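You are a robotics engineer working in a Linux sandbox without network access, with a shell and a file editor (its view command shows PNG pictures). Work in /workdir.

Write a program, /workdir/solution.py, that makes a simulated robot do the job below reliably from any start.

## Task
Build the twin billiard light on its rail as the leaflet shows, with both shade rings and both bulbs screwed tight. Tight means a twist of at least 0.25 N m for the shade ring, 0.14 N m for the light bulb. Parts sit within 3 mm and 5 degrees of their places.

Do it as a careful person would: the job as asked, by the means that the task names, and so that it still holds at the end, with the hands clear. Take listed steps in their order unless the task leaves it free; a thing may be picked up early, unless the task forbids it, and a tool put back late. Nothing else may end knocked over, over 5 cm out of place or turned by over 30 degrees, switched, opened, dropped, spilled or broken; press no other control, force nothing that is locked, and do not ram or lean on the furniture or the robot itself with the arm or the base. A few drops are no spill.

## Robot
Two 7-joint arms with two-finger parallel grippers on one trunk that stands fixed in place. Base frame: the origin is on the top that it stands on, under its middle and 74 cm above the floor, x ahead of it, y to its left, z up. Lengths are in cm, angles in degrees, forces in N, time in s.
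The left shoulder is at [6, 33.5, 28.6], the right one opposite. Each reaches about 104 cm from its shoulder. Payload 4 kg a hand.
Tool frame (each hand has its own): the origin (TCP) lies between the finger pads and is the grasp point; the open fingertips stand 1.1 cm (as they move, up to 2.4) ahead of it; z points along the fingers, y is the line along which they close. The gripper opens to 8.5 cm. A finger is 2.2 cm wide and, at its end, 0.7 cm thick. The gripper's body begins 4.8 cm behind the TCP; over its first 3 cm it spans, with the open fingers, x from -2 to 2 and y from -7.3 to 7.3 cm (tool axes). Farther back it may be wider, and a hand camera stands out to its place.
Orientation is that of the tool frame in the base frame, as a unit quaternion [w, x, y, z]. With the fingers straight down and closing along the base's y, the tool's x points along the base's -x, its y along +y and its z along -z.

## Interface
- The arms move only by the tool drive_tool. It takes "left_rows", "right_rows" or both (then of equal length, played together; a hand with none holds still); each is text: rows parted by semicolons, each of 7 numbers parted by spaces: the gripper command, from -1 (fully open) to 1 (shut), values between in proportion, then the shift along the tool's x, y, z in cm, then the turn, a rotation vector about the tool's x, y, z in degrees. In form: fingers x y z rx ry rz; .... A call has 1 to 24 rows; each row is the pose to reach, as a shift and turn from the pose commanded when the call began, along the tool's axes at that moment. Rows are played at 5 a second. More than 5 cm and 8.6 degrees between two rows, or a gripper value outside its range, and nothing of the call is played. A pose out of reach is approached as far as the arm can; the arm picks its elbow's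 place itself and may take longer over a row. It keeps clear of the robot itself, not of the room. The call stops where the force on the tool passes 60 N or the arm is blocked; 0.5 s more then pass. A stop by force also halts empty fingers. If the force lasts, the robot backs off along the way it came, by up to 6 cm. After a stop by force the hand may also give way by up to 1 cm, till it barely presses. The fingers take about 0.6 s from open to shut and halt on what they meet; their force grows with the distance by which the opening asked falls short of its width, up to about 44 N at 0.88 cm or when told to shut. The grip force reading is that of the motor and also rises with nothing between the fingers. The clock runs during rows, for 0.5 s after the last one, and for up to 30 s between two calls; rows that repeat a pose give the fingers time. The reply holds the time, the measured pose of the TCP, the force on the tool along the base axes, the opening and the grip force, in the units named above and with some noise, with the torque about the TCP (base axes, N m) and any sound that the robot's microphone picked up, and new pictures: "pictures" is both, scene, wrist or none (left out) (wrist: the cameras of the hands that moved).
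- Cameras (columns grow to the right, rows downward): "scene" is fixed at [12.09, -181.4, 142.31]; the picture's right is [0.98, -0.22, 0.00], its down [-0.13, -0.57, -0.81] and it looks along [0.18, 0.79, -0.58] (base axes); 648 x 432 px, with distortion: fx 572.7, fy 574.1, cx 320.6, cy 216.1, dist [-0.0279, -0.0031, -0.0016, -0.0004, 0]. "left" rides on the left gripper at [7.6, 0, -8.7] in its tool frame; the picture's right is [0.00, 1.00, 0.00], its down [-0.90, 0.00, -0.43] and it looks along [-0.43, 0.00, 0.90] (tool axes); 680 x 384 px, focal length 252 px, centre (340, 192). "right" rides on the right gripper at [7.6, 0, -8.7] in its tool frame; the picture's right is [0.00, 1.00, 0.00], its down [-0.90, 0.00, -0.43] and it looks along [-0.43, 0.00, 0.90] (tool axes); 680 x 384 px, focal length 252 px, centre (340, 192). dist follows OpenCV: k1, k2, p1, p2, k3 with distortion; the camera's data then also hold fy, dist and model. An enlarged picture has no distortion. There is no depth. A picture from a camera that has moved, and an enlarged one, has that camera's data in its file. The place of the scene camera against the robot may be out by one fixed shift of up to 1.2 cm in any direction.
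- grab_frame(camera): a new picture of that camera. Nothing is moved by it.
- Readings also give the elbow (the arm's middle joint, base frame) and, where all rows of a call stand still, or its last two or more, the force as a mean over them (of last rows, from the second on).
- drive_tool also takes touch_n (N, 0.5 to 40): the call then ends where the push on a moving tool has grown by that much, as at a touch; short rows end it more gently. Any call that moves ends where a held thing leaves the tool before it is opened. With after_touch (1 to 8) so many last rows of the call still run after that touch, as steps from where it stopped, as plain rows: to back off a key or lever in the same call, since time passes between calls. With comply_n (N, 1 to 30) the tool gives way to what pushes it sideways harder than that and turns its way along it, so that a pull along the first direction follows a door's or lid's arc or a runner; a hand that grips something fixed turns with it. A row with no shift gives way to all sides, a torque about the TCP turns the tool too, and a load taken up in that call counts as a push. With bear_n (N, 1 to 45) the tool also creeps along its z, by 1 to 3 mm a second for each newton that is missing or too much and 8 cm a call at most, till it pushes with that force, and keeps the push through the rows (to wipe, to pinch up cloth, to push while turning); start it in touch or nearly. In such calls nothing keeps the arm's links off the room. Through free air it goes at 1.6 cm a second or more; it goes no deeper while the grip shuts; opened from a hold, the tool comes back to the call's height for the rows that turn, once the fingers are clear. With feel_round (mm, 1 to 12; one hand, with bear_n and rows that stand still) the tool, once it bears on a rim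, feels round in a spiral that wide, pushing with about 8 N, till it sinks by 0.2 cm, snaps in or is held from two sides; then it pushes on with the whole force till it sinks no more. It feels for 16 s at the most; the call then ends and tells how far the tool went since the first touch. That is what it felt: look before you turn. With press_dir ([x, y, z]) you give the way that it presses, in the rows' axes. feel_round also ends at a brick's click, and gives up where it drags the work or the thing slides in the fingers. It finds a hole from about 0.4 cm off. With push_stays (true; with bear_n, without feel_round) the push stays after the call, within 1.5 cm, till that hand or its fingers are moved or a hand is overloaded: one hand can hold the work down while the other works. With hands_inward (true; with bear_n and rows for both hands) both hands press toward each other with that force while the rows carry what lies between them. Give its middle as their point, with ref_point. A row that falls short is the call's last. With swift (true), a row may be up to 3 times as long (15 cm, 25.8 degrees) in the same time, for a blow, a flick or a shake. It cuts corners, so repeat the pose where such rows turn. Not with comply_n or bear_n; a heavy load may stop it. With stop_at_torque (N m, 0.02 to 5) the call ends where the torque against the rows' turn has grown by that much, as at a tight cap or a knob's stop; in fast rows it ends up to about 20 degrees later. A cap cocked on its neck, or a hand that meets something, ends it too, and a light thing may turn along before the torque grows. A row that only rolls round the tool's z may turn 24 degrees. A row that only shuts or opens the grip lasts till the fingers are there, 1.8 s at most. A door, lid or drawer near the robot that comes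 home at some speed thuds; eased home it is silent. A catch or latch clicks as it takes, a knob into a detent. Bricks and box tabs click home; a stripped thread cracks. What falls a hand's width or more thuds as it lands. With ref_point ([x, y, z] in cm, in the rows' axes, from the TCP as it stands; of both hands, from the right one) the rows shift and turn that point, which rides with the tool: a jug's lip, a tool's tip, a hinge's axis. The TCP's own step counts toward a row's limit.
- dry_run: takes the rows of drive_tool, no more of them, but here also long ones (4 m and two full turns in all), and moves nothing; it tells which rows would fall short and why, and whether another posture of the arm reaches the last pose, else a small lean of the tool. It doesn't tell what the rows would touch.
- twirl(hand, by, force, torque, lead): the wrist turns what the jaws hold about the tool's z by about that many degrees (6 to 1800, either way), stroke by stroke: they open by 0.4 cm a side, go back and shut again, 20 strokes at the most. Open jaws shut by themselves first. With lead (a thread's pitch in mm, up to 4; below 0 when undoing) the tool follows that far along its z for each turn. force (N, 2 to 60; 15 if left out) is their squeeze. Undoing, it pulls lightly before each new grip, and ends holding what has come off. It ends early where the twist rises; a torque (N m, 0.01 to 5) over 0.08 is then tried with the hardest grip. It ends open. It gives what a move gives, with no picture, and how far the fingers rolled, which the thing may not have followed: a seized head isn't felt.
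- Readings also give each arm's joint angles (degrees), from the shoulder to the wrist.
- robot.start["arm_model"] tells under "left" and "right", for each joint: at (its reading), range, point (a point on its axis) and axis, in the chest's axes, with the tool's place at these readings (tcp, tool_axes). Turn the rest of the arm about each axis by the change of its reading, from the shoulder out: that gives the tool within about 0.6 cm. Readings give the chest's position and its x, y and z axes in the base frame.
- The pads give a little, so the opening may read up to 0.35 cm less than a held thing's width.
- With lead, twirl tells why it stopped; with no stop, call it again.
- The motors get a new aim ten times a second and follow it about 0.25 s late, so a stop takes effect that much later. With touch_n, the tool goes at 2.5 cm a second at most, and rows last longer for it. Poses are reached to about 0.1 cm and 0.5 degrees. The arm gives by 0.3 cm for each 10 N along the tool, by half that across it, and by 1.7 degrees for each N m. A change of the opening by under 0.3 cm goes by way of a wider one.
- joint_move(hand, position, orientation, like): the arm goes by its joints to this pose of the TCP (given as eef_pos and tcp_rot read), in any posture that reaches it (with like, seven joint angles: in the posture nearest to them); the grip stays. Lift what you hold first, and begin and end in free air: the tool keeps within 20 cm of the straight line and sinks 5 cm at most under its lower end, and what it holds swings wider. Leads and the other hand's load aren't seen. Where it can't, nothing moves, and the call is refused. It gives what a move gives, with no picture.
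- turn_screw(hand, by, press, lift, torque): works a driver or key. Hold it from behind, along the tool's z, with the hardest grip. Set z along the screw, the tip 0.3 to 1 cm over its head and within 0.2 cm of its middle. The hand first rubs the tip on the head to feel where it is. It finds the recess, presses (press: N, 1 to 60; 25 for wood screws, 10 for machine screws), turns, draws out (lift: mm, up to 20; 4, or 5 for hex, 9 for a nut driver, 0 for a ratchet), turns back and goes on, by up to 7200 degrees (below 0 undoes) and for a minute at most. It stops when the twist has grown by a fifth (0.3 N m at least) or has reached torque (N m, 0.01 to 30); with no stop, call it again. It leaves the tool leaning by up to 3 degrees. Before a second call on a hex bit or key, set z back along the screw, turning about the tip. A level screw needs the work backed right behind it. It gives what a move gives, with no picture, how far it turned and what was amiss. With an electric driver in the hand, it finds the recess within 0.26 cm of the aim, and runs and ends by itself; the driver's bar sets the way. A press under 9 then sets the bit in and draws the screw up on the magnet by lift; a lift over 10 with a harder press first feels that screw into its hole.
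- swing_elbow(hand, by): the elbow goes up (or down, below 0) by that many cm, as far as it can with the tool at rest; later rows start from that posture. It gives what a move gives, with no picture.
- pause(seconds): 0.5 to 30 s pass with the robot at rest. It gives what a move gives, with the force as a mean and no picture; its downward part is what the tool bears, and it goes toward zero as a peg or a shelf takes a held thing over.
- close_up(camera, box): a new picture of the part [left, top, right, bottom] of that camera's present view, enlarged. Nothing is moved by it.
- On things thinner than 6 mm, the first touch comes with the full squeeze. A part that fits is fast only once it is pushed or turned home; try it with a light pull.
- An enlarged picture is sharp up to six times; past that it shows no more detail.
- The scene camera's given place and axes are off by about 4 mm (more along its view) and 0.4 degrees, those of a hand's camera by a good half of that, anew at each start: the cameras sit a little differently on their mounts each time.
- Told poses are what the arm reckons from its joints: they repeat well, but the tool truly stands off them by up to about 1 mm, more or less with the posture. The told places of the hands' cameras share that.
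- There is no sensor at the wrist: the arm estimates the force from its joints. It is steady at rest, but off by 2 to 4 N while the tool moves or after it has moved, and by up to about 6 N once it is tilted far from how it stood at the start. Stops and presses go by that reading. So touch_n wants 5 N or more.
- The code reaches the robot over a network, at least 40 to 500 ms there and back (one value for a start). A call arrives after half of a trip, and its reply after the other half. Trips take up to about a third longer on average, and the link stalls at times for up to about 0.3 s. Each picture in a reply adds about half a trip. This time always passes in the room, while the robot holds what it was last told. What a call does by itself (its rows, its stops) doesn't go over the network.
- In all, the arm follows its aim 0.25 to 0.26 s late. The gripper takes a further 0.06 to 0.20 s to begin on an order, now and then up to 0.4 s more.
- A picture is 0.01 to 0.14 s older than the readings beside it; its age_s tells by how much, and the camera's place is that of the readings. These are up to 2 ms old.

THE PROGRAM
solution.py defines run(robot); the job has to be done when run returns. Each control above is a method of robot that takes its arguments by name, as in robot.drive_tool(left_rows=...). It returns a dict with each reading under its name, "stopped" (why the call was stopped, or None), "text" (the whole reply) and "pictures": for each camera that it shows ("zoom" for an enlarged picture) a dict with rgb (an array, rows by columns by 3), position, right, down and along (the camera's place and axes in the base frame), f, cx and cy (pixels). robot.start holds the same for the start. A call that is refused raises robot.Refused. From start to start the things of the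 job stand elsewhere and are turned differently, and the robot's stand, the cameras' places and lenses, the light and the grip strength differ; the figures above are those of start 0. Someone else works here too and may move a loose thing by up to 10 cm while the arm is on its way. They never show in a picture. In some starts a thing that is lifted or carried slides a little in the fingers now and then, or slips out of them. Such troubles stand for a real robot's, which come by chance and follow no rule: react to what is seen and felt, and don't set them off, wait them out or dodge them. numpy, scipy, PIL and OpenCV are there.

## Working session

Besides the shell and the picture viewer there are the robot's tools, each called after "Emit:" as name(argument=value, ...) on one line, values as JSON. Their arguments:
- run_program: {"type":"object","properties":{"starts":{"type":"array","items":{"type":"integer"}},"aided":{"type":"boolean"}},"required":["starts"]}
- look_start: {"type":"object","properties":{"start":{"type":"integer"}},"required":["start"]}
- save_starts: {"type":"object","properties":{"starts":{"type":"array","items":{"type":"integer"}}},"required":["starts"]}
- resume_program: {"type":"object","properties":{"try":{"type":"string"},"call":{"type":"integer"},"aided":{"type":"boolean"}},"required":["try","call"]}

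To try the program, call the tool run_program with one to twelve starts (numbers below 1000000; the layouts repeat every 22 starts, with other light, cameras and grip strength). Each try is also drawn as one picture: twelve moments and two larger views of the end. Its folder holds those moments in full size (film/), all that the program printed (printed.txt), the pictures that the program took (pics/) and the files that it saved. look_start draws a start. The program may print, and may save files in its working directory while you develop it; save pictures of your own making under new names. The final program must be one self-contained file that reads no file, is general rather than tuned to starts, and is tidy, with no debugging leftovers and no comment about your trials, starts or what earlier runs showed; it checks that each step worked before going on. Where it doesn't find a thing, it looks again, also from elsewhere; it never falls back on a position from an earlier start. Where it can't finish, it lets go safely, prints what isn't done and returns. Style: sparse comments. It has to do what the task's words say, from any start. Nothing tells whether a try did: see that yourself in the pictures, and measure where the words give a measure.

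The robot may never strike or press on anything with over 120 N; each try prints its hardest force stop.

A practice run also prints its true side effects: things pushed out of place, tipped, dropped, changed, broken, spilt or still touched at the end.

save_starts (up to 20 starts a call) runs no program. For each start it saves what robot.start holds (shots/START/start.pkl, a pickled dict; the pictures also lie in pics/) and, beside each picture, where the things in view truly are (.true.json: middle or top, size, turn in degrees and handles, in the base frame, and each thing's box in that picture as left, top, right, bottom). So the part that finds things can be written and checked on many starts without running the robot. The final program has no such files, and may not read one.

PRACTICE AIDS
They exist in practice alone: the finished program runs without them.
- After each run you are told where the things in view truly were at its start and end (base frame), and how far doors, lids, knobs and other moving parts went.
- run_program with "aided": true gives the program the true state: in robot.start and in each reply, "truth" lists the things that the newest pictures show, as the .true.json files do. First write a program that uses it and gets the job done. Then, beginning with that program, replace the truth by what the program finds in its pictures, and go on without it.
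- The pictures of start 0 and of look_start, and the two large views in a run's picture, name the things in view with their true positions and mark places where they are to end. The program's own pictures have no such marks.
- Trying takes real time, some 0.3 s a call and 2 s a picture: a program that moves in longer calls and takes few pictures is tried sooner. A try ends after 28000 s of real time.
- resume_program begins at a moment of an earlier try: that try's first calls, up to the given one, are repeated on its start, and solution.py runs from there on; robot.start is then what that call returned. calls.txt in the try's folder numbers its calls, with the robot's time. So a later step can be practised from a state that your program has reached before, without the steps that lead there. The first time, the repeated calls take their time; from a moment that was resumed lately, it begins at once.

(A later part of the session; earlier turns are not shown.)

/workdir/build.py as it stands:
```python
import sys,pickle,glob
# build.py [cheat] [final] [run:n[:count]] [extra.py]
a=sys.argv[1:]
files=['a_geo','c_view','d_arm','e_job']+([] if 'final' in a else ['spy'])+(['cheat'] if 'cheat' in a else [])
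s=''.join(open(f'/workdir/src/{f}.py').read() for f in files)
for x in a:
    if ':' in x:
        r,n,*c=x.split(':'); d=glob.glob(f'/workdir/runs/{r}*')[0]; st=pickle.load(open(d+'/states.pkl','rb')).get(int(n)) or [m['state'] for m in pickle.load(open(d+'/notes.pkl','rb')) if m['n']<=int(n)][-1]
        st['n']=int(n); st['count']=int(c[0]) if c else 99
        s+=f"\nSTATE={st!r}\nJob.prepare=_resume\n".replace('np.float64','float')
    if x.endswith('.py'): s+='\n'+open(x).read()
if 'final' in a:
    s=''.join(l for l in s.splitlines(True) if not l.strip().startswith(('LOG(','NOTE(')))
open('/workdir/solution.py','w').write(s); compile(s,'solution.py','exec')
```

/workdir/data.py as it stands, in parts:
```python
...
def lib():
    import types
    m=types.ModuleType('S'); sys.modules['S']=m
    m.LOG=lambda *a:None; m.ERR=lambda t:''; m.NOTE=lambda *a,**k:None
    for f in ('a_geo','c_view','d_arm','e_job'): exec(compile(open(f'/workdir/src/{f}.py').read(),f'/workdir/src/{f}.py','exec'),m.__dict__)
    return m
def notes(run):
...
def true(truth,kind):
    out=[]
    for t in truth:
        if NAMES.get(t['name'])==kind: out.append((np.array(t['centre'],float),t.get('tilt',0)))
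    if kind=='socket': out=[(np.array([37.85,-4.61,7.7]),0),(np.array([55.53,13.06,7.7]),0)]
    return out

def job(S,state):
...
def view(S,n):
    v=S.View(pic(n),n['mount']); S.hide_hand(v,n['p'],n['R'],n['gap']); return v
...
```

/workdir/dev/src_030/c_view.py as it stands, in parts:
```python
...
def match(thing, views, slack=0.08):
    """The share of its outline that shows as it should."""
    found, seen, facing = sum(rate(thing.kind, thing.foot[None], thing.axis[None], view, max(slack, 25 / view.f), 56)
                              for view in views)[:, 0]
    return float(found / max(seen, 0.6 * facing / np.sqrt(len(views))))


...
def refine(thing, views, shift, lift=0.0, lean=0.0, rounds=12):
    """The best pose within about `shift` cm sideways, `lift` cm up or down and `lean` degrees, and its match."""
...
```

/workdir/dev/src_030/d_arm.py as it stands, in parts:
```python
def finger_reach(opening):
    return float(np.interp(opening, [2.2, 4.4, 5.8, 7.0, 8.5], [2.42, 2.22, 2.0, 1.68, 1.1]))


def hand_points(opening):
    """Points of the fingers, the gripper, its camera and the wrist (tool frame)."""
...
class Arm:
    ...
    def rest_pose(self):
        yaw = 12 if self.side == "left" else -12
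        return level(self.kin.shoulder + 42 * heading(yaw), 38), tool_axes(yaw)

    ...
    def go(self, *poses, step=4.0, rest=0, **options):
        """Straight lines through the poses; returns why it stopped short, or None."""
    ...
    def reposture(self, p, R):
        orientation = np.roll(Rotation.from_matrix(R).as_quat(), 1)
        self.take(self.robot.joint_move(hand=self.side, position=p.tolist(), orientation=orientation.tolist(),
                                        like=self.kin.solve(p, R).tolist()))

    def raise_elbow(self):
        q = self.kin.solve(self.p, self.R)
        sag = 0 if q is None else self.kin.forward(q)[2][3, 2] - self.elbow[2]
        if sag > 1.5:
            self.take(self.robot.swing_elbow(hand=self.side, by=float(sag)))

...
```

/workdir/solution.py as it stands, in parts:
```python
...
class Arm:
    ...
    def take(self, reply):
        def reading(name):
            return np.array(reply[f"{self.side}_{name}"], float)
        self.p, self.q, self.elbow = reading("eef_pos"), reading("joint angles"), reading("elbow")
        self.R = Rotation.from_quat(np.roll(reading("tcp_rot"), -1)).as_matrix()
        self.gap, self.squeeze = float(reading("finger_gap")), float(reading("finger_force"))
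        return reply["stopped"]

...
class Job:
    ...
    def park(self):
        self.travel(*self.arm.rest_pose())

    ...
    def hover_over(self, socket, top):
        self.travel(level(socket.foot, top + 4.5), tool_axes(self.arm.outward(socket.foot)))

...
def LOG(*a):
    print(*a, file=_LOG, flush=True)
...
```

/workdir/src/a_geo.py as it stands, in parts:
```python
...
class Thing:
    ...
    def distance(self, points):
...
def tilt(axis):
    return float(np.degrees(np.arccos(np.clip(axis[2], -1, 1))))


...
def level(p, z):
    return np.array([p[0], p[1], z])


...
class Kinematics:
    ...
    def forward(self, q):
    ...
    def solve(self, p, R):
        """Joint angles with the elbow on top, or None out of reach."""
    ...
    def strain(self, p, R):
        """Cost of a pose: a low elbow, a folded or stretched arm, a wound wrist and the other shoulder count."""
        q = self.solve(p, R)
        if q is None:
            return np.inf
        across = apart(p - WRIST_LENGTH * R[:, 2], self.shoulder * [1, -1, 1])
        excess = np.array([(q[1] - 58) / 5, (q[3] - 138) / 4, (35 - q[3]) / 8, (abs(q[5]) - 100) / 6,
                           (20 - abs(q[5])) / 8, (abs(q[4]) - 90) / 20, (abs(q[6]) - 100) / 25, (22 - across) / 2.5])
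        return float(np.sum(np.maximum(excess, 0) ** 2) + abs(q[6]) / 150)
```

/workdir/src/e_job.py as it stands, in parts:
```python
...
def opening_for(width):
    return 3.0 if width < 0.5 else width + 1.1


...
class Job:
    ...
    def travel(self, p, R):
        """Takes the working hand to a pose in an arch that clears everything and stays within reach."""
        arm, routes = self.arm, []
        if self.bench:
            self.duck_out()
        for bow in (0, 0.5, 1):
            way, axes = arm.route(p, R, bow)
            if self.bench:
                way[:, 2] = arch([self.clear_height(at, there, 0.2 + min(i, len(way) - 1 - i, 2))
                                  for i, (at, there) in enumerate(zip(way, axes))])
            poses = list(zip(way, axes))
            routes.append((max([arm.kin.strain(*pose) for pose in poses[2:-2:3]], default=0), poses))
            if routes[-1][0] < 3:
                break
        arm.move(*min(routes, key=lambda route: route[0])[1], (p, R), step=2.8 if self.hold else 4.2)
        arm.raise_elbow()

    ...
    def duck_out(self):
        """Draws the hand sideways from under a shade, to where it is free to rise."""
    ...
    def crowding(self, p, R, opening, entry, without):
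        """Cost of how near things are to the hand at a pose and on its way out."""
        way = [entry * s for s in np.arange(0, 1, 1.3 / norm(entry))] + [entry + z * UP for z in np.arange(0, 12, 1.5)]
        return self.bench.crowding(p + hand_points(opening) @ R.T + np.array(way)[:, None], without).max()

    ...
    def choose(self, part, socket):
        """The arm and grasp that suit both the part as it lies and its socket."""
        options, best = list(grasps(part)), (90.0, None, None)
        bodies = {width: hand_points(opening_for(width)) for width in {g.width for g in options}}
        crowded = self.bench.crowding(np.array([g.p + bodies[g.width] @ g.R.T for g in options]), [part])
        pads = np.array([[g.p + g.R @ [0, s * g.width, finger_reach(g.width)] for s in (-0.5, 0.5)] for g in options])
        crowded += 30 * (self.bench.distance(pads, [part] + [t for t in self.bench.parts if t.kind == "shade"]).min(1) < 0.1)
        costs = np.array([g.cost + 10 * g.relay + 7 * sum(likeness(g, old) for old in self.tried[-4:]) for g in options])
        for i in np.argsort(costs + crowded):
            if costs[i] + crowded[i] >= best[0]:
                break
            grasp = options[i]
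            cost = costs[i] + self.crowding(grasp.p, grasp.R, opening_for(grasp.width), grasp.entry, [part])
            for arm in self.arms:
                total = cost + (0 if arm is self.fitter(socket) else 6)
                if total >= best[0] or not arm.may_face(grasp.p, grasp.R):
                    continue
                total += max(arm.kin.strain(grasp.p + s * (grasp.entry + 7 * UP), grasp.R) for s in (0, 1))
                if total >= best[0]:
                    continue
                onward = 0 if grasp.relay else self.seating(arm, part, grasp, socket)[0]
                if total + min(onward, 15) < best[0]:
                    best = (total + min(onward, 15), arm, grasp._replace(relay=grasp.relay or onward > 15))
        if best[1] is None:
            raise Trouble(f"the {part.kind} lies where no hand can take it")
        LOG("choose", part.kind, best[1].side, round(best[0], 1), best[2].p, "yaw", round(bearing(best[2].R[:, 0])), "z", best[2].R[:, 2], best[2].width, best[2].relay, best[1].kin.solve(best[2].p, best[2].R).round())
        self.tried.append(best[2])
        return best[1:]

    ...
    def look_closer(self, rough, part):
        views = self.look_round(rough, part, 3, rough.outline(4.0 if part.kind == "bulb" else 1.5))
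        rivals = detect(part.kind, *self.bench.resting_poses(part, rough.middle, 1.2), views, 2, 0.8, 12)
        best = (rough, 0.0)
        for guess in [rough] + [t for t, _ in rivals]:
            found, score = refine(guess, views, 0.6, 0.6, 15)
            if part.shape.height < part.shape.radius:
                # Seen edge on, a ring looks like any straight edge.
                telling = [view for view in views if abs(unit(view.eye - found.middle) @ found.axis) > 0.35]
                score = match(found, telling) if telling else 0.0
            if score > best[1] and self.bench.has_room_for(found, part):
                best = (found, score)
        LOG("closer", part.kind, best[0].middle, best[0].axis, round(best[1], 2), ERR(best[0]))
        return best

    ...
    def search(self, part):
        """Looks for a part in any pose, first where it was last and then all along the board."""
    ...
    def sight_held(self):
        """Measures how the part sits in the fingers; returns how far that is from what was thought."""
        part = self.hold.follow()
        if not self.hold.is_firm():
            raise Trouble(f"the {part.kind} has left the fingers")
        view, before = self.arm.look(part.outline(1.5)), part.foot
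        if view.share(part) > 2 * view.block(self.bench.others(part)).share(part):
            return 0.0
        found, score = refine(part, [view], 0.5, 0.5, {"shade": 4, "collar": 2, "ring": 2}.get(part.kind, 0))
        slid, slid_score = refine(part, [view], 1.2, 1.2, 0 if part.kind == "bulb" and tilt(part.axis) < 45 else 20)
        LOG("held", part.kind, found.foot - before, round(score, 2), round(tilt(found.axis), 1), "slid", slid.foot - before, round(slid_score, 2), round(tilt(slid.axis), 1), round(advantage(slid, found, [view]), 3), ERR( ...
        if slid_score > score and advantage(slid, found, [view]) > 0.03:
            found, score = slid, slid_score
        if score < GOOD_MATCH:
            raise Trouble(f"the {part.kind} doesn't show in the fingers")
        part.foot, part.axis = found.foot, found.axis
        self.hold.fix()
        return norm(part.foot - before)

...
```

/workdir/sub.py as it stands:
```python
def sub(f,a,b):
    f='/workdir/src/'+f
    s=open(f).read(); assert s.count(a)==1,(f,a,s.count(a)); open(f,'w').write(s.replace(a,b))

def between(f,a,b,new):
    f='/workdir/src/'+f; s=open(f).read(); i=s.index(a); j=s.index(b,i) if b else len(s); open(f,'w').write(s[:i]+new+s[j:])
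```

```bash
cd /workdir && W=200 ./lg 031_start23 'TROUBLE the left arm stopped: it fell' 14 22 | cut -c1-200
```

```text
 1011 t2846 r [44.13 -5.09 28.12] q [51 35 -8 74 33 93 52] F [-2 2 -4] g 0.87 0.1 
 1013 t2852 r [43.03 -19.53 28.05] q [19 36 19 73 -22 107 -18] F [-2 0 1] g 0.87 0.1 
 1014 t2854 r [52.25 -22.99 28.06] q [10 37 30 74 -42 99 -44] F [-2 2 0] g 0.87 0.1 
 1016 t2858 r [38.6 -7.22 26.83] q [85 18 34 102 22 63 -99] F [-1 1 -1] g 0.87 0.0 
search bulb [48.18 -14.05 0. ] [([61.7, -4.8, 7.8], 1, 0.64), ([61.6, -4.7, 7.8], 34, 0.64), ([61.7, -4.8, 7.8], 29, 0.56)] TRUE [37.8 -4.6 13.2] tilt 0
 1018 t2892 r [46.98 -42.34 38.08] q [25 19 56 78 -15 92 16] F [-3 0 0] g 0.87 0.2 
 1019 t2897 l [60.57 5.56 28.25] q [175 -59 95 55 57 96 29] F [0 -3 1] g 0.81 0.1 
 1021 t2902 l [47.93 4.73 19.1 ] q [159 -47 101 138 129 53 -111] F [-1 -3 2] g 0.81 0.2 
 1022 t2904 swing l [47.98 4.72 19.1 ] q [172 -28 130 138 151 33 -140] F [-2 -2 2] g 0.81 0.0 
 1024 t2908 l [62.58 6.92 23.98] q [173 -46 147 64 173 -69 -99] F [-3 -3 1] g 0.81 0.0 
closer bulb [61.62 -4.86 7.7 ] [-0.13 0.03 0.99] 0.83 ERR [0.33 0.09 0.06] tilt 7/0
FIT 1025 bulb 1
choose bulb left 0.6 [61.58 -4.84 8.24] yaw -30 z [0.08 -0.04 -1. ] 4.5 False [34. 58. 0. 55. 0. 62. -5.]
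 1026 t2919 l [62.3 5.57 22.66] q [175 -43 148 70 175 -61 -110] F [-1 -3 0] g 5.64 0.0 
TROUBLE the left arm stopped: it fell short
 1027 t2921 l [62.31 5.56 25.61] q [176 -42 148 67 175 -65 -111] F [-2 -4 0] g 5.64 0.2 
 1028 t2923 l [62.22 5.54 25.66] q [176 -42 148 67 175 -65 -111] F [-2 -4 0] g 0.84 0.2 
 1030 t2926 l [48.02 4.57 21.86] q [162 -28 116 136 136 31 -125] F [0 -3 1] g 0.84 0.2 
 1031 t2928 swing l [48.02 4.58 21.87] q [169 -22 129 136 148 26 -139] F [-1 -2 3] g 0.84 0.1 
 1033 t2931 l [62.51 6.92 26.84] q [172 -46 142 61 176 -73 -103] F [-2 -4 0] g 0.84 0.0 
 1034 t2932 swing l [62.5 6.92 26.89] q [173 -45 146 61 174 -73 -101] F [-2 -4 1] g 0.84 0.0 
 1036 t2934 l [57.86 3.05 26.85] q [175 -29 146 89 175 -42 -138] F [-2 -2 1] g 0.84 0.1 
search bulb [61.62 -4.86 0. ] [([61.6, -4.9, 7.7], 1, 0.75), ([61.6, -4.9, 7.7], 1, 0.75), ([61.6, -4.9, 7.7], 29, 0.79)] ERR [0.12 0.14 0. ] tilt 0/0
 1038 t2966 l [58.12 3.11 26.9 ] q [175 -30 146 86 176 -45 -136] F [-1 -4 1] g 0.84 0.1 
 1040 t2969 l [47.92 4.53 18.96] q [168 -32 124 138 146 37 -134] F [0 -3 2] g 0.84 0.0 
 1041 t2970 swing l [47.94 4.53 18.97] q [171 -29 129 138 151 34 -139] F [-1 -2 2] g 0.84 0.1 
 1043 t2974 l [62.62 6.88 23.96] q [173 -46 148 64 173 -69 -99] F [-3 -3 1] g 0.84 0.0 
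closer bulb [61.63 -4.88 7.73] [-0.11 0.02 0.99] 0.84 ERR [0.32 0.08 0.09] tilt 7/0
FIT 1044 bulb 1
choose bulb left 3.7 [61.61 -4.84 8.24] yaw -60 z [0.04 -0.08 -1. ] 4.5 False [33. 58. 0. 54. -3. 64. 28.]
 1045 t2987 l [62.45 5.74 22.92] q [175 -45 148 66 176 -65 -105] F [-2 -3 1] g 5.61 0.1 
TROUBLE the left arm stopped: it fell short
 1046 t2989 l [62.42 5.78 25.98] q [176 -44 148 63 175 -69 -107] F [-3 -4 0] g 5.61 0.0 
 1047 t2990 l [62.41 5.79 25.88] q [176 -44 148 63 175 -69 -106] F [-3 -4 0] g 0.72 0.1 
 1049 t2994 l [47.97 4.62 21.87] q [160 -30 113 136 134 33 -122] F [-2 -3 3] g 0.72 0.0 
 1050 t2995 swing l [47.99 4.61 21.9 ] q [168 -23 127 136 148 26 -138] F [-2 -4 2] g 0.72 0.0 
 1052 t2999 l [62.63 6.83 26.84] q [172 -46 143 60 176 -73 -103] F [-4 -3 0] g 0.72 0.0 
```

```bash
cd /workdir && W=170 ./lg 030_start111 'TROUBLE the left arm stopped: it fell' 5 4; echo; tail -5 runs/030_start111/log.txt | cut -c1-170; echo;  W=170 ./lg 030_start108 'TROUBLE the right arm stopped: it fell' 7 3
```

```text
 675 t1742 l [75.65 13.16 19.41] q [6 40 -12 93 -174 0 -176] F [3 -1 -1] g 0.76 0.1 
closer [94.72 15.45 2.46] [-0.15 0.99 -0.03] 0.67 
FIT 676 ring 0
choose ring left 37.6 [95.62 16.95 4.49] yaw -92 z [0.72 -0.17 -0.68] 0.9 True [9. 74. 0. 44. -12. 15. 88.]
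 677 t1762 l [79.15 14.49 19.16] q [-2 81 -73 1 -152 -96 -83] F [3 0 -1] g 2.05 0.1 
TROUBLE the left arm stopped: it fell short
 678 t1763 l [78.84 14.2 20.53] q [-2 80 -74 1 -152 -96 -84] F [3 2 -2] g 2.05 0.2 
 679 t1768 l [82.96 17.43 21.61] q [7 51 -9 53 -175 -46 -176] F [0 1 -1] g 0.68 0.0 
 681 t1772 l [82.75 18.78 20.9 ] q [-3 76 -60 4 -152 -90 -112] F [1 0 0] g 0.68 0.1 
 683 t1775 l [80.6 13.88 18.79] q [7 45 -10 78 -176 -15 -175] F [2 0 0] g 0.68 0.0 

FIT 722 ring 0
TROUBLE the ring lies where no hand can take it
  723 t2076 drive l [84.83 18.71 48.96] q [   1   34  -15   52 -176  -38 -175] F [ 2 -1  0] g 0.68 0.0  
  724 t2078 drive l [84.83 18.67 51.96] q [   1   35  -15   45 -175  -44 -175] F [3 0 1] g 0.68 0.0  
  725 t2081 drive l [79.94 21.28 50.03] q [  -8   56  -60    2 -163  -92 -131] F [3 2 0] g 0.68 0.1  

 814 t2020 l [40.24 36.39 19.68] q [-13 34 13 93 -21 88 -18] F [2 0 1] g 0.69 0.2 
 816 t2024 l [41.57 22.57 19.64] q [20 40 -7 81 12 94 10] F [2 0 -1] g 0.69 0.1 
closer [34.35 29.54 2.16] [-0.62 0.79 0. ] 0.55 
FIT 817 ring 0
choose ring right 21.0 [33.38 27.14 2.82] yaw 128 z [-0.16 0.21 -0.97] 0.9 True [59. 60. 0. 63. -18. 53. 80.]
 818 t2032 l [46.93 42.3 37.97] q [-8 14 6 76 -2 89 2] F [1 0 -1] g 0.69 0.1 
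 819 t2038 r [38.44 2.1 21.85] q [175 -49 94 98 51 71 -11] F [0 -1 0] g 2.0 0.1 
TROUBLE the right arm stopped: it fell short
 820 t2040 r [38.42 2.03 24.91] q [175 -47 92 95 48 75 -9] F [0 0 -3] g 2.0 0.1 
 821 t2044 r [46.65 -42.2 38.1 ] q [117 -33 92 78 34 98 -30] F [0 1 -1] g 2.0 0.1 
 822 t2046 swing r [46.66 -42.12 38.08] q [130 -18 131 78 13 90 -9] F [0 1 0] g 2.0 0.1 
```

```bash
cd /workdir; grep ' l \[' runs/031_start23/log.txt | awk '$1>880 && $1<1022' | tail -14 | sed 's/  */ /g' | cut -c1-110; python - <<'EOF'
import glob,re,numpy as np
for d in sorted(glob.glob('/workdir/runs/03[01]_*')):
    try: L=open(d+'/log.txt').read().split('\n')
    except: continue
    out=[]
    for s in 'rl':
        Q=np.array([[float(x) for x in re.search(r'q \[([^\]]*)\]',l).group(1).split()] for l in L if re.match(r'  \d+ t\d+ \w+ '+s+' ',l) and 'twirl' not in l][2:])
        out.append(f'{s} q1 {Q[:,0].min():.0f}..{Q[:,0].max():.0f} q2min {Q[:,1].min():.0f} q3 {Q[:,2].min():.0f}..{Q[:,2].max():.0f} q5 {Q[:,4].min():.0f}..{Q[:,4].max():.0f} q6min {Q[:,5].min():.0f} |q7| {abs(Q[:,6]).max():.0f}')
    print(d[-12:],' | '.join(out))
EOF
```

```text
 922 t2533 drive l [55.93 28.92 22.98] q [172 -53 118 74 65 108 33] F [2 1 1] g 0.81 0.1 
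 923 t2534 swing l [55.92 28.93 22.97] q [175 -50 127 74 59 103 36] F [0 0 0] g 0.81 0.1 
 925 t2537 drive l [59.51 36.75 24.9 ] q [164 -55 133 46 40 110 10] F [-1 -2 -1] g 0.81 0.0 
 926 t2539 swing l [59.5 36.75 24.91] q [164 -54 136 46 38 110 11] F [ 0 -2 -1] g 0.81 0.0 
 928 t2553 drive l [64.62 10.07 29.61] q [175 -61 92 44 62 102 39] F [ 0 -3 1] g 0.81 0.1 
 930 t2558 drive l [50.37 10.54 21.83] q [ 147 -47 92 138 120 53 -104] F [-1 -3 1] g 0.81 0.0 
 931 t2560 swing l [50.39 10.5 21.87] q [ 173 -17 146 137 168 22 -161] F [ 0 -3 0] g 0.81 0.1 
 933 t2571 drive l [54.44 11.81 23.3 ] q [175 -69 120 34 17 118 119] F [-4 -1 -1] g 0.81 0.0 ('eaflet', (38.6,
 935 t2578 drive l [53.84 3.3 26.47] q [175 -28 122 102 58 46 -65] F [ 0 -3 4] g 0.81 0.0 
 936 t2579 drive l [53.37 2.75 26.84] q [175 -48 94 97 79 82 -90] F [-1 -2 0] g 0.81 0.0 
 938 t2614 drive l [47.09 42.25 38.08] q [120 -42 81 77 43 106 -40] F [ 0 -3 1] g 0.81 0.0 
 939 t2617 swing l [47.13 42.18 38.11] q [137 -17 141 77 11 90 -6] F [ 0 -4 1] g 0.81 0.1 
 1019 t2897 drive l [60.57 5.56 28.25] q [175 -59 95 55 57 96 29] F [ 0 -3 1] g 0.81 0.1 
 1021 t2902 drive l [47.93 4.73 19.1 ] q [ 159 -47 101 138 129 53 -111] F [-1 -3 2] g 0.81 0.2 
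030_start100 r q1 -25..74 q2min 1 q3 -52..45 q5 -35..28 q6min 18 |q7| 109 | l q1 -10..73 q2min 14 q3 -38..45 q5 -26..57 q6min -10 |q7| 114
030_start101 r q1 -43..74 q2min 1 q3 -52..46 q5 -27..28 q6min 18 |q7| 114 | l q1 -12..71 q2min 14 q3 -38..46 q5 -27..60 q6min -10 |q7| 112
030_start102 r q1 -42..73 q2min -13 q3 -52..45 q5 -28..28 q6min 20 |q7| 117 | l q1 -10..74 q2min 14 q3 -38..45 q5 -28..57 q6min -10 |q7| 111
030_start103 r q1 -28..73 q2min 2 q3 -51..45 q5 -32..28 q6min 18 |q7| 112 | l q1 -11..73 q2min 14 q3 -38..45 q5 -28..58 q6min -9 |q7| 112
030_start104 r q1 -16..74 q2min 2 q3 -51..46 q5 -40..35 q6min 19 |q7| 113 | l q1 -9..68 q2min 14 q3 -39..46 q5 -17..60 q6min -10 |q7| 116
030_start105 r q1 -43..74 q2min 2 q3 -52..46 q5 -29..28 q6min 18 |q7| 118 | l q1 -18..69 q2min 14 q3 -62..52 q5 -33..81 q6min -32 |q7| 114
030_start106 r q1 -42..73 q2min 2 q3 -51..45 q5 -26..28 q6min 17 |q7| 111 | l q1 -12..72 q2min 14 q3 -38..45 q5 -25..59 q6min -8 |q7| 113
030_start107 r q1 -30..73 q2min 2 q3 -51..46 q5 -31..28 q6min 18 |q7| 124 | l q1 -12..73 q2min 14 q3 -41..45 q5 -28..58 q6min -9 |q7| 124
030_start108 r q1 -39..175 q2min -51 q3 -52..136 q5 -54..67 q6min 20 |q7| 138 | l q1 -30..70 q2min -6 q3 -47..45 q5 -24..59 q6min -9 |q7| 120
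030_start109 r q1 -27..74 q2min 2 q3 -52..47 q5 -33..29 q6min 18 |q7| 123 | l q1 -12..66 q2min 14 q3 -41..32 q5 -18..57 q6min 6 |q7| 124
030_start110 r q1 -40..73 q2min 2 q3 -51..45 q5 -26..28 q6min 18 |q7| 110 | l q1 -9..75 q2min 15 q3 -40..50 q5 -17..58 q6min -10 |q7| 118
030_start111 r q1 -41..70 q2min -20 q3 -52..62 q5 -43..47 q6min 20 |q7| 108 | l q1 -40..77 q2min 14 q3 -100..48 q5 -176..64 q6min -110 |q7| 176
/031_start22 r q1 -36..87 q2min -27 q3 -60..56 q5 -46..46 q6min 19 |q7| 114 | l q1 -40..77 q2min 9 q3 -72..78 q5 -157..58 q6min -85 |q7| 155
/031_start23 r q1 -29..85 q2min -22 q3 -60..60 q5 -46..46 q6min 19 |q7| 114 | l q1 -9..176 q2min -86 q3 -26..175 q5 -31..176 q6min -117 |q7| 161
/031_start24 r q1 -32..76 q2min -34 q3 -56..47 q5 -47..38 q6min 18 |q7| 117 | l q1 -57..78 q2min 12 q3 -123..53 q5 -173..58 q6min -118 |q7| 175
/031_start25 r q1 -41..110 q2min -74 q3 -61..59 q5 -47..38 q6min 20 |q7| 153 | l q1 -64..77 q2min 9 q3 -116..59 q5 -164..59 q6min -117 |q7| 176
/031_start26 r q1 -31..75 q2min -21 q3 -56..52 q5 -47..44 q6min 17 |q7| 113 | l q1 -46..95 q2min 10 q3 -123..68 q5 -175..57 q6min -117 |q7| 176
/031_start28 r q1 -42..167 q2min -23 q3 -61..54 q5 -48..47 q6min 18 |q7| 111 | l q1 -46..76 q2min 14 q3 -124..55 q5 -176..57 q6min -117 |q7| 176
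/031_start29 r q1 -10..81 q2min -22 q3 -54..59 q5 -48..48 q6min 19 |q7| 114 | l q1 -36..98 q2min 11 q3 -60..124 q5 -48..176 q6min -118 |q7| 176
/031_start30 r q1 -36..90 q2min -21 q3 -50..60 q5 -47..49 q6min 19 |q7| 113 | l q1 -45..77 q2min 14 q3 -104..83 q5 -158..114 q6min -30 |q7| 156
/031_start31 r q1 -42..126 q2min -23 q3 -52..62 q5 -49..44 q6min 19 |q7| 129 | l q1 -40..97 q2min 12 q3 -71..76 q5 -119..60 q6min -83 |q7| 111
/031_start32 r q1 -175..88 q2min -48 q3 -174..59 q5 -56..42 q6min 20 |q7| 111 | l q1 -20..78 q2min 14 q3 -41..51 q5 -40..40 q6min -30 |q7| 99
/031_start33 r q1 -33..139 q2min -22 q3 -52..55 q5 -47..42 q6min 20 |q7| 129 | l q1 -46..108 q2min 14 q3 -123..56 q5 -172..62 q6min -117 |q7| 176
```

```bash
cd /workdir && python - <<'EOF'
import glob,re,numpy as np
def rows(d,s):
    tag=''
    for l in open(f'/workdir/runs/{d}/log.txt'):
        if l.startswith(('FIT','search','calibrated','survey')): tag=' '.join(l.split()[:4])
        if re.match(r'  \d+ t\d+ \w+ '+s+' ',l):
            yield tag,re.sub(' +',' ',l.split(' F ')[0]),np.array([float(x) for x in re.search(r'q \[([^\]]*)\]',l).group(1).split()])
for d in ('030_start100','030_start102'):
    for t,l,q in rows(d,'r'):
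        if q[1]<10: print(d,t,l)
for t,l,q in rows('030_start105','l'):
    if q[5]<8: print(t,l)
R=list(rows('031_start23','l')); i=[k for k,r in enumerate(R) if r[2][0]>130][0]
for r in R[i-5:i+2]: print(r[0],r[1])
R=list(rows('031_start26','l')); i=[k for k,r in enumerate(R) if abs(r[2][4])>130][0]
for r in R[i-4:i+5]: print(r[0],r[1])
EOF
```

```text
030_start100   12 t32 drive r [ 38.79 -33.47 33. ] q [-8 3 -8 99 0 78 0]
030_start100 survey bulb [([55.9, -11.0],  18 t57 drive r [28.86 -4.86 23.29] q [ 24 1 -30 124 8 35 -17]
030_start102   12 t33 drive r [ 38.76 -33.55 32.94] q [ -8 3 -8 100 1 77 0]
030_start102 survey bulb [([61.4, -4.8],  18 t60 drive r [28.85 -4.81 23.19] q [ 25 2 -30 124 9 35 -19]
030_start102 FIT 378 ring 0  386 t771 drive r [ 27.75 -31.32 25.01] q [ 4 -10 -12 127 9 62 -87]
030_start102 search ring [ 29.94  395 t806 drive r [ 21.98 -24.53 21.77] q [ 15 -13 -23 135 6 55 -87]
FIT 48 collar 1  57 t141 drive l [53.42 9.27 18.26] q [ -5 31 -42 132 -33 -32 41]
FIT 48 collar 1  58 t143 swing l [53.42 9.27 18.27] q [ 11 25 -19 132 -15 -27 19]
FIT 239 shade 1  244 t484 drive l [59.95 25.42 9.97] q [ 53 43 46 118 75 -5 -30]
FIT 239 shade 1  246 t487 drive l [62.6 26.3 6.47] q [ 52 53 51 115 68 -14 -26]
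FIT 239 shade 1  248 t489 drive l [62.6 26.27 6.5 ] q [ 52 52 50 115 68 -13 -26]
FIT 239 shade 1  249 t490 drive l [62.6 26.27 6.38] q [ 52 52 51 115 68 -13 -26]
FIT 239 shade 1  250 t492 drive l [62.61 26.25 6.51] q [ 53 54 52 115 66 -14 -25]
FIT 239 shade 1  251 t493 drive l [62.61 26.26 6.51] q [ 53 53 52 115 66 -14 -25]
FIT 239 shade 1  252 t495 drive l [62.48 26.34 9.36] q [ 47 44 43 114 81 -5 -34]
search ring [ 48.16  467 t949 drive l [49.11 10.85 22.05] q [ 16 30 -8 84 -6 69 104]
search ring [ 48.16  468 t950 drive l [49.17 10.94 22.24] q [ 16 30 -8 84 -6 68 104]
search ring [ 48.16  470 t954 drive l [50.25 3.53 22.28] q [ 39 51 16 47 -10 104 6]
search ring [ 48.16  472 t957 drive l [34.38 7.26 19.19] q [113 15 62 131 23 24 -70]
search ring [ 48.16  474 t966 drive l [47.11 42.34 37.93] q [118 -34 93 77 34 99 -30]
search ring [ 48.16  475 t968 swing l [47.1 42.29 37.96] q [131 -18 133 77 13 90 -9]
search ring [ 48.16  486 t1003 drive l [54.43 20.74 25.05] q [151 -47 108 79 34 82 72]
FIT 802 ring 0  817 t2466 drive l [72.87 21.48 29.81] q [ 6 49 -14 35 11 87 -3]
FIT 802 ring 0  819 t2470 drive l [61.97 23.52 21.94] q [ 18 21 11 124 19 -16 -19]
FIT 802 ring 0  821 t2474 drive l [72.68 36.31 21.84] q [ -46 83 -100 55 47 76 61]
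FIT 802 ring 0  822 t2479 swing l [72.63 36.29 21.89] q [-28 56 -12 56 -42 76 105]
FIT 802 ring 0  824 t2485 drive l [67.69 7.88 21.92] q [ 57 57 35 58 -157 -69 85]
FIT 802 ring 0  825 t2487 swing l [67.7 7.95 21.81] q [ 50 54 18 58 -142 -73 77]
search bulb [78.32 20.64  827 t2512 drive l [73.02 26.83 26.89] q [ -32 76 -113 70 -93 -86 175]
search bulb [78.32 20.64  829 t2517 drive l [71.39 7.3 21.7 ] q [ 24 72 -68 44 -71 -107 73]
search bulb [78.32 20.64  830 t2520 swing l [71.41 7.26 21.72] q [ 37 61 -14 45 -118 -86 75]
```

```bash
cd /workdir && for k in ring bulb collar gasket; do echo "== $k true"; grep -h "^closer $k" runs/031*/log.txt | grep ERR | sed 's/.*\] \([0-9.]*\) ERR.*/\1/' | sort | uniq -c | awk '{printf "%s:%s ",$2,$1}'; echo; echo false; grep -h "^closer $k" runs/031*/log.txt | grep -v ERR | sed 's/ TRUE.*//; s/.*\] \([0-9.]*\) *$/\1/' | sort | uniq -c | tail -14 | awk '{printf "%s:%s ",$2,$1}'; echo; done; grep "^closer" runs/031*/log.txt | grep -v ERR | awk -F']' '$3+0>0.5' | sed 's/  */ /g' | cut -c1-150; W=170 ./ev 031_start25 | grep -B7 -A2 "ring isn't"
```

```text
== ring true
0.85:2 0.86:2 0.87:5 0.88:2 0.89:1 0.9:5 0.91:4 
false
0.34:6 0.35:9 0.36:2 0.37:1 0.38:1 0.39:3 0.4:1 0.43:1 0.44:5 0.45:2 0.48:1 0.55:1 0.57:2 0.58:2 
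== bulb true
0.72:1 0.74:2 0.75:3 0.76:3 0.77:1 0.79:1 0.82:1 0.83:5 0.84:10 0.85:2 
false
0.13:2 0.14:1 0.2:1 0.24:1 0.29:1 0.37:1 0.38:1 0.39:2 0.41:3 0.42:1 0.44:2 0.45:3 0.46:3 0.48:1 
== collar true
0.84:1 0.86:1 0.87:1 
false

== gasket true
0.0:5 0.9:1 0.95:1 
false
0.0:2 0.03:1 0.33:2 0.34:3 0.44:1 0.51:1 
runs/031_start23/log.txt:closer ring [ 30.67 -34.05 5.2 ] [ 0.15 -0.97 0.21] 0.58 TRUE [ 30.1 -36.4 2.4] tilt 0
runs/031_start25/log.txt:closer ring [ 30.62 -33.58 5.49] [-0.16 0.99 -0.05] 0.58 TRUE [ 30. -36.4 2.4] tilt 0
runs/031_start29/log.txt:closer ring [ 30.62 -33.53 5.46] [-0.16 0.99 -0.05] 0.57 TRUE [ 30. -36.4 2.4] tilt 0
runs/031_start30/log.txt:closer ring [ 30.79 -33.75 5.59] [-0.16 0.99 -0.04] 0.55 TRUE [ 30.1 -36.4 2.4] tilt 0
runs/031_start32/log.txt:closer gasket [35.25 -6.71 3.8 ] [-0.21 0.74 0.64] 0.51 TRUE [35.8 -6.8 9.4] tilt 55
runs/031_start33/log.txt:closer ring [ 30.45 -33.56 5.4 ] [-0.23 0.97 -0.06] 0.57 TRUE [ 30. -36.4 2.4] tilt 0
closer ring [45.07 4.71 2.56] [0.59 -0.59 0.55] 0.31 TRUE [55.5 13.1 10.2] tilt 0
search ring [18.49 -18.47 0. ] [([30.0, -36.3, 2.5], 1, 0.72), ([31.5, -31.4, 5.9], 33, 0.52), ([2.0, -23.5, 5.2], 32, 0.41)] TRUE [55.5 13.1 10.2] tilt 0
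closer ring [30.02 -36.4 2.41] [-0.01 -0.01 1. ] 0.9 ERR [0.02 0. 0.01] tilt 1/0
FIT 804 ring 0
choose ring right 0.8 [30.13 -36.4 4.1 ] yaw 0 z [-0.09 0. -1. ] 5.4 False [-8. 28. 0. 139. 2. 18. 5.]
confirm ring [-0.03 0.01 -0.1 ] 0.89 1.0 ERR [-0.01 0.02 -0.1 ] tilt 0/0
confirm ring [0.08 1.32 0.01] 0.06 1.0 TRUE [29.3 -30.5 2.4] tilt 0
TROUBLE the ring isn't where it was
search ring [29.99 -36.38 0. ] [([29.2, -30.5, 2.4], 1, 0.71), ([29.2, -30.5, 2.5], 1, 0.71), ([29.2, -30.4, 2.6], 11, 0.59)] TRUE [29.3 -30.5 2.4] tilt 0
closer ring [29.24 -30.45 2.41] [-0.01 -0.01 1. ] 0.91 ERR [-0.06 0.05 0.01] tilt 1/0
```

```bash
cd /workdir && cat > dev/v15.py <<'EOF'
# offline: held gasket, variants of the fit against truth
import sys,re; sys.path.insert(0,'/workdir')
from data import *
S=lib(); E={}
for run in sys.argv[1:]:
    N=[n for n in notes(run) if n['state'] and n.get('file')]
    hold=None
    for i,n in enumerate(N):
        k,f,a=n['state']['things'][n['state']['todo'][0][0]]
        if k!='gasket': continue
        if n['by']=='confirm': hold=None
        if n['by']!='sight_held': continue
        if hold is None: hold=((np.array(f)-n['p'])@n['R'],np.array(a)@n['R'])
        if N[i+1]['by']=='sight_held' or n['p'][2]<10: continue
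        t=S.Thing(k,n['p']+n['R']@hold[0],n['R']@hold[1]); v=view(S,n)
        T=min(true(n['truth'],k),key=lambda x:np.linalg.norm(x[0]-t.middle))
        E.setdefault('kin',[]).append(t.middle-T[0])
        for lift,lean in ((0.5,0),(0.15,0),(0,0),(0,4)):
            g,s=S.refine(t,[v],0.5,lift,lean); E.setdefault((lift,lean),[]).append(g.middle-T[0])
for k,e in E.items():
    e=np.array(e); r=np.linalg.norm(e[:,:2],axis=1); print(k,len(e),'mean',e.mean(0),'rms lat %.3f max %.2f  rms z %.3f max %.2f'%(np.sqrt((r**2).mean()),r.max(),e[:,2].std(),abs(e[:,2]).max()))
EOF
(python dev/v15.py $(cd runs; ls -d 027_*) & python dev/v15.py $(cd runs; ls -d 031_* | grep -v start27); wait)
```

```text
kin 22 mean [ 0.02  0.04 -0.05] rms lat 0.139 max 0.33  rms z 0.050 max 0.21
(0.5, 0) 22 mean [ 0.02 -0.01 -0.04] rms lat 0.098 max 0.15  rms z 0.069 max 0.19
(0.15, 0) 22 mean [ 0.02 -0.01 -0.03] rms lat 0.100 max 0.16  rms z 0.055 max 0.13
(0, 0) 22 mean [ 0.01 -0.01 -0.05] rms lat 0.093 max 0.15  rms z 0.050 max 0.21
(0, 4) 22 mean [ 0.01 -0.01 -0.05] rms lat 0.093 max 0.15  rms z 0.049 max 0.21
kin 25 mean [-0.    0.06 -0.04] rms lat 0.117 max 0.23  rms z 0.039 max 0.13
(0.5, 0) 25 mean [-0.01  0.01  0.  ] rms lat 0.087 max 0.15  rms z 0.059 max 0.17
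(0.15, 0) 25 mean [-0.02  0.01 -0.02] rms lat 0.084 max 0.16  rms z 0.053 max 0.17
(0, 0) 25 mean [-0.02  0.01 -0.04] rms lat 0.080 max 0.16  rms z 0.039 max 0.13
(0, 4) 25 mean [-0.03  0.   -0.04] rms lat 0.080 max 0.15  rms z 0.039 max 0.13
```

```bash
cd /workdir && cat > /tmp/e.py <<'EOF'
import sys; sys.path.insert(0,'/workdir')
from sub import *
sub('e_job.py','''        found, score = refine(part, [view], 0.5, 0.5, {"shade": 4, "collar": 2, "ring": 2}.get(part.kind, 0))
        slid, slid_score = refine(part, [view], 1.2, 1.2, 0 if part.kind == "bulb" and tilt(part.axis) < 45 else 20)
''','''        # The size of pinched rubber doesn't tell its distance.
        lift = float(part.kind != "gasket")
        found, score = refine(part, [view], 0.5, lift / 2, {"shade": 4, "collar": 2, "ring": 2}.get(part.kind, 0))
        slid, slid_score = refine(part, [view], 1.2, lift, 0 if part.kind == "bulb" and tilt(part.axis) < 45 else 20)
''')
sub('e_job.py','''                score = match(found, telling) if telling else 0.0''','''                score = min(score, match(found, telling)) if telling else 0.0''')
between('e_job.py','        pads = np.array(','        costs = np.array(','''        pad = np.array(list(product((-1, 0, 1), (-0.5, 0.5), (0.0, 0.5, 1.0))))
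        pads = np.array([g.p + pad * [1.1, g.width, finger_reach(g.width)] @ g.R.T for g in options])
        shades = [t for t in self.bench.parts if t.kind == "shade"]
        crowded += 40 * (self.bench.distance(pads, [part] + shades).min(1) < 0.1)
''')
sub('e_job.py','''            cost = costs[i] + self.crowding(grasp.p, grasp.R, opening_for(grasp.width), grasp.entry, [part])
''','''            way_out = self.crowding(grasp.p, grasp.R, opening_for(grasp.width), grasp.entry, [part])
            cost = costs[i] + max(crowded[i], way_out)
''')
sub('a_geo.py','''        excess = np.array([(q[1] - 58) / 5, (q[3] - 138) / 4, (35 - q[3]) / 8, (abs(q[5]) - 100) / 6,
                           (20 - abs(q[5])) / 8, (abs(q[4]) - 90) / 20, (abs(q[6]) - 100) / 25, (22 - across) / 2.5])
''','''        excess = np.array([(q[1] - 58) / 5, (10 - q[1]) / 7, (q[3] - 138) / 4, (35 - q[3]) / 8, (abs(q[4]) - 90) / 20,
                           (q[5] - 100) / 6, (20 - abs(q[5])) / 8, (-5 - q[5]) / 8, (abs(q[6]) - 100) / 25,
                           (22 - across) / 2.5])
''')
sub('d_arm.py','''    def raise_elbow(self):''','''    def untangle(self):
        """Undoes a shoulder or wrist that has turned over, in a high pose where both are nearly straight."""
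        if abs(self.q[2]) > 95 or abs(self.q[4]) > 115:
            p, R = self.rest_pose()
            self.go((level(self.p, max(self.p[2], p[2])), self.R))
            straight = self.kin.forward(np.array([self.kin.solve(p, R)[0], 10, 0, 100, 0, 12, 0]))[:2]
            self.go(straight)
            with suppress(self.robot.Refused):
                self.reposture(*straight)
            self.go((p, R))

    def raise_elbow(self):''')
sub('e_job.py','''        if self.bench:
            self.duck_out()
''','''        if self.bench:
            self.duck_out()
        if not self.hold:
            arm.untangle()
''')
EOF
python /tmp/e.py; python - <<'EOF'
import sys; sys.path.insert(0,'/workdir')
from data import *
S=lib(); S.LOG=lambda *a: print(*a[1:12])
st=pickle.load(open('/workdir/runs/031_start32/states.pkl','rb'))[179]
j=job(S,st); p,s=j.todo[0]; arm,g=j.choose(p,s); print(g.cost,j.bench.distance(g.p+S.hand_points(S.opening_for(g.width))@g.R.T,[p]).min())
for a in j.arms:
    p,R=a.rest_pose(); q=np.array([a.kin.solve(p, R)[0], 10, 0, 100, 0, 12, 0]); P=a.kin.forward(q)[:2]; print(P,a.kin.solve(*P))
EOF
python dev/v11.py
```

```text
gasket right 37.2 [38.72 -4.57 11.85] yaw 7 z [-0.1  -0.01 -0.99] 5.8 True [ 39.  33.   0. 100.  -4.  53. -29.]
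26.725989222258196 1.4445579177343593
(array([ 67.58, -46.7 ,  42.87]), array([[ 0.52, -0.22,  0.83],
       [-0.12, -0.98, -0.19],
       [ 0.85,  0.  , -0.53]])) [-12.66  10.     0.   100.     0.    12.    -0.  ]
(array([67.53, 46.95, 42.87]), array([[ 0.52,  0.22,  0.83],
       [ 0.12, -0.97,  0.19],
       [ 0.85, -0.  , -0.53]])) [-12.88  10.     0.   100.     0.01  12.    -0.01]
collar left 1.5 [68.18  1.88  5.56] yaw 0 z [ 0.17  0.   -0.98] 5.8 False
    onward 0.1
collar right 0.1 [ 49.28 -17.34   5.4 ] yaw 30 z [ 0.  0. -1.] 5.8 False
    onward 0.1
gasket right 18.6 [ 42.95 -23.77   4.05] yaw 15 z [ 0.  0. -1.] 5.8 True
    onward 0.1
gasket right 0.3 [ 43.04 -16.77   4.17] yaw 60 z [ 0.  0. -1.] 1.1 False
    onward 0.1
gasket left 20.9 [74.62  8.33  4.27] yaw -15 z [ 0.25 -0.07 -0.97] 5.8 True
    onward 0.1
gasket left 0.3 [65.22  7.76  4.17] yaw -30 z [ 0.  0. -1.] 1.1 False
    onward 0.0
shade left 1.6 [62.58 26.42  6.45] yaw -70 z [ 0.57  0.21 -0.79] 0.27 False
    onward 0.2
shade right 0.9 [ 26.14 -27.89   6.45] yaw 30 z [-0.3   0.53 -0.79] 0.27 False
    onward 0.3
washer right 2.1 [ 36.46 -30.07   5.65] yaw 15 z [ 0.  0. -1.] 5.8 False
    onward 1.5
washer left 5.8 [80.65 14.76  5.91] yaw -15 z [ 0.33 -0.09 -0.94] 5.8 False
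    onward 1.7
ring left 6.9 [86.88 21.23  4.29] yaw -15 z [ 0.48 -0.13 -0.87] 5.4 False
    onward 0.8
ring right 0.8 [ 30.21 -36.5    4.1 ] yaw 0 z [-0.09  0.   -1.  ] 5.4 False
    onward 0.2
bulb right 0.1 [ 55.83 -10.61   8.15] yaw 30 z [ 0.  0. -1.] 4.5 False
    onward 0.1
bulb left 0.6 [61.5  -4.88  8.24] yaw -30 z [ 0.08 -0.04 -1.  ] 4.5 False
    onward 0.1
```

```bash
cd /workdir; cat > dev/tangle.py <<'EOF'
_b=Job.build
def _b2(self):
    _b(self); self.park()
    for arm in self.arms:
        self.arm=arm
        for kind in ('wrist','shoulder','both'):
            p,R=arm.rest_pose(); q=np.array([arm.kin.solve(p, R)[0], 10, 0, 100, 0, 12, 0.]); P=arm.kin.forward(q)[:2]
            arm.go(P)
            if kind!='shoulder': q[4:]=(-160,-12,160)
            if kind!='wrist': q[:3]=(150,-10,160)
            o=np.roll(Rotation.from_matrix(P[1]).as_quat(), 1)
            try: arm.take(self.robot.joint_move(hand=arm.side,position=P[0].tolist(),orientation=o.tolist(),like=q.tolist()))
            except self.robot.Refused: continue
            arm.go((p,R)); LOG('TANGLED',kind)
            with suppress(Trouble): self.hover_over(self.bench.sockets[self.arms.index(arm)],18)
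            with suppress(Trouble): self.park()
Job.build=_b2
EOF
python build.py 031_start32:179:1 dev/tangle.py && sed -i 's/^    SPY.n += STATE\[.n.\]/    SPY.n += STATE["n"]; self.nudges = 2/' solution.py && grep -n 'SPY.n += STATE' solution.py
```

```text
1506:    SPY.n += STATE["n"]; self.nudges = 2
```

Emit:
resume_program(try="031_start32", call=179, aided=true)

```text
start 32: the program ran to its end; ended at 545 s after 90 calls; force stops 0; side effects: none; picture: runs/032_start32/film.png
truly, at the start (base frame, cm): ribbed lamp collar middle [49.1, -17.3, 3.6], turned 135.0 degrees; shade gasket middle [42.8, -23.7, 4.4], turned 135.0 degrees; lamp shade middle [21.6, -20.2, 4.7], turned 135.0 degrees; brass washer middle [36.4, -30.1, 4.3], turned 135.0 degrees; ribbed lamp collar middle [68.2, 1.8, 3.6], turned 135.0 degrees; shade gasket middle [74.6, 8.1, 4.4], turned 135.0 degrees; lamp shade middle [71.1, 29.3, 4.7], turned 135.0 degrees; brass washer middle [81.0, 14.5, 4.3], turned 135.0 degrees; shade ring middle [30.1, -36.4, 2.4], turned 135.0 degrees; light bulb middle [55.9, -10.6, 6.0], turned 135.0 degrees; shade ring middle [87.3, 20.9, 2.4], turned 135.0 degrees; light bulb middle [61.5, -5.0, 6.0], turned 135.0 degrees; billiard light leaflet middle [31.4, 25.9, 13.3], turned 48.0 degrees; light rail middle [46.7, 4.2, 6.2], turned 45.0 degrees; lamp work board middle [50.6, 0.4, 2.3], turned 45.0 degrees
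truly, at the end (base frame, cm): ribbed lamp collar middle [37.8, -4.6, 6.6], turned 150.0 degrees; shade gasket middle [37.9, -4.6, 8.8], turned 173.0 degrees; lamp shade middle [21.6, -20.2, 4.7], turned 135.0 degrees; brass washer middle [36.4, -30.1, 4.3], turned 135.0 degrees; ribbed lamp collar middle [55.5, 13.0, 6.6], turned 120.0 degrees; shade gasket middle [74.6, 8.1, 4.4], turned 135.0 degrees; lamp shade middle [71.1, 29.3, 4.7], turned 135.0 degrees; brass washer middle [81.0, 14.5, 4.3], turned 135.0 degrees; shade ring middle [30.1, -36.4, 2.4], turned 135.0 degrees; light bulb middle [55.9, -10.6, 6.0], turned 135.0 degrees; shade ring middle [87.3, 20.9, 2.4], turned 135.0 degrees; light bulb middle [61.5, -5.0, 6.0], turned 135.0 degrees; billiard light leaflet middle [31.4, 25.9, 13.3], turned 48.0 degrees; teal t-shirt middle [43.8, 67.7, 3.5], its own corners (two of the hem, then the upper outer ends) [[46.4, 73.7, 0.1], [46.1, 66.8, 0.1], [35.6, 61.0, 0.1], [39.4, 68.8, 0.1]], the middle of its top edge [41.2, 68.1, 7.7], 17% lying open
Looking again: the gasket has left the fingers
The light is built; both rings and both bulbs are tight.
```

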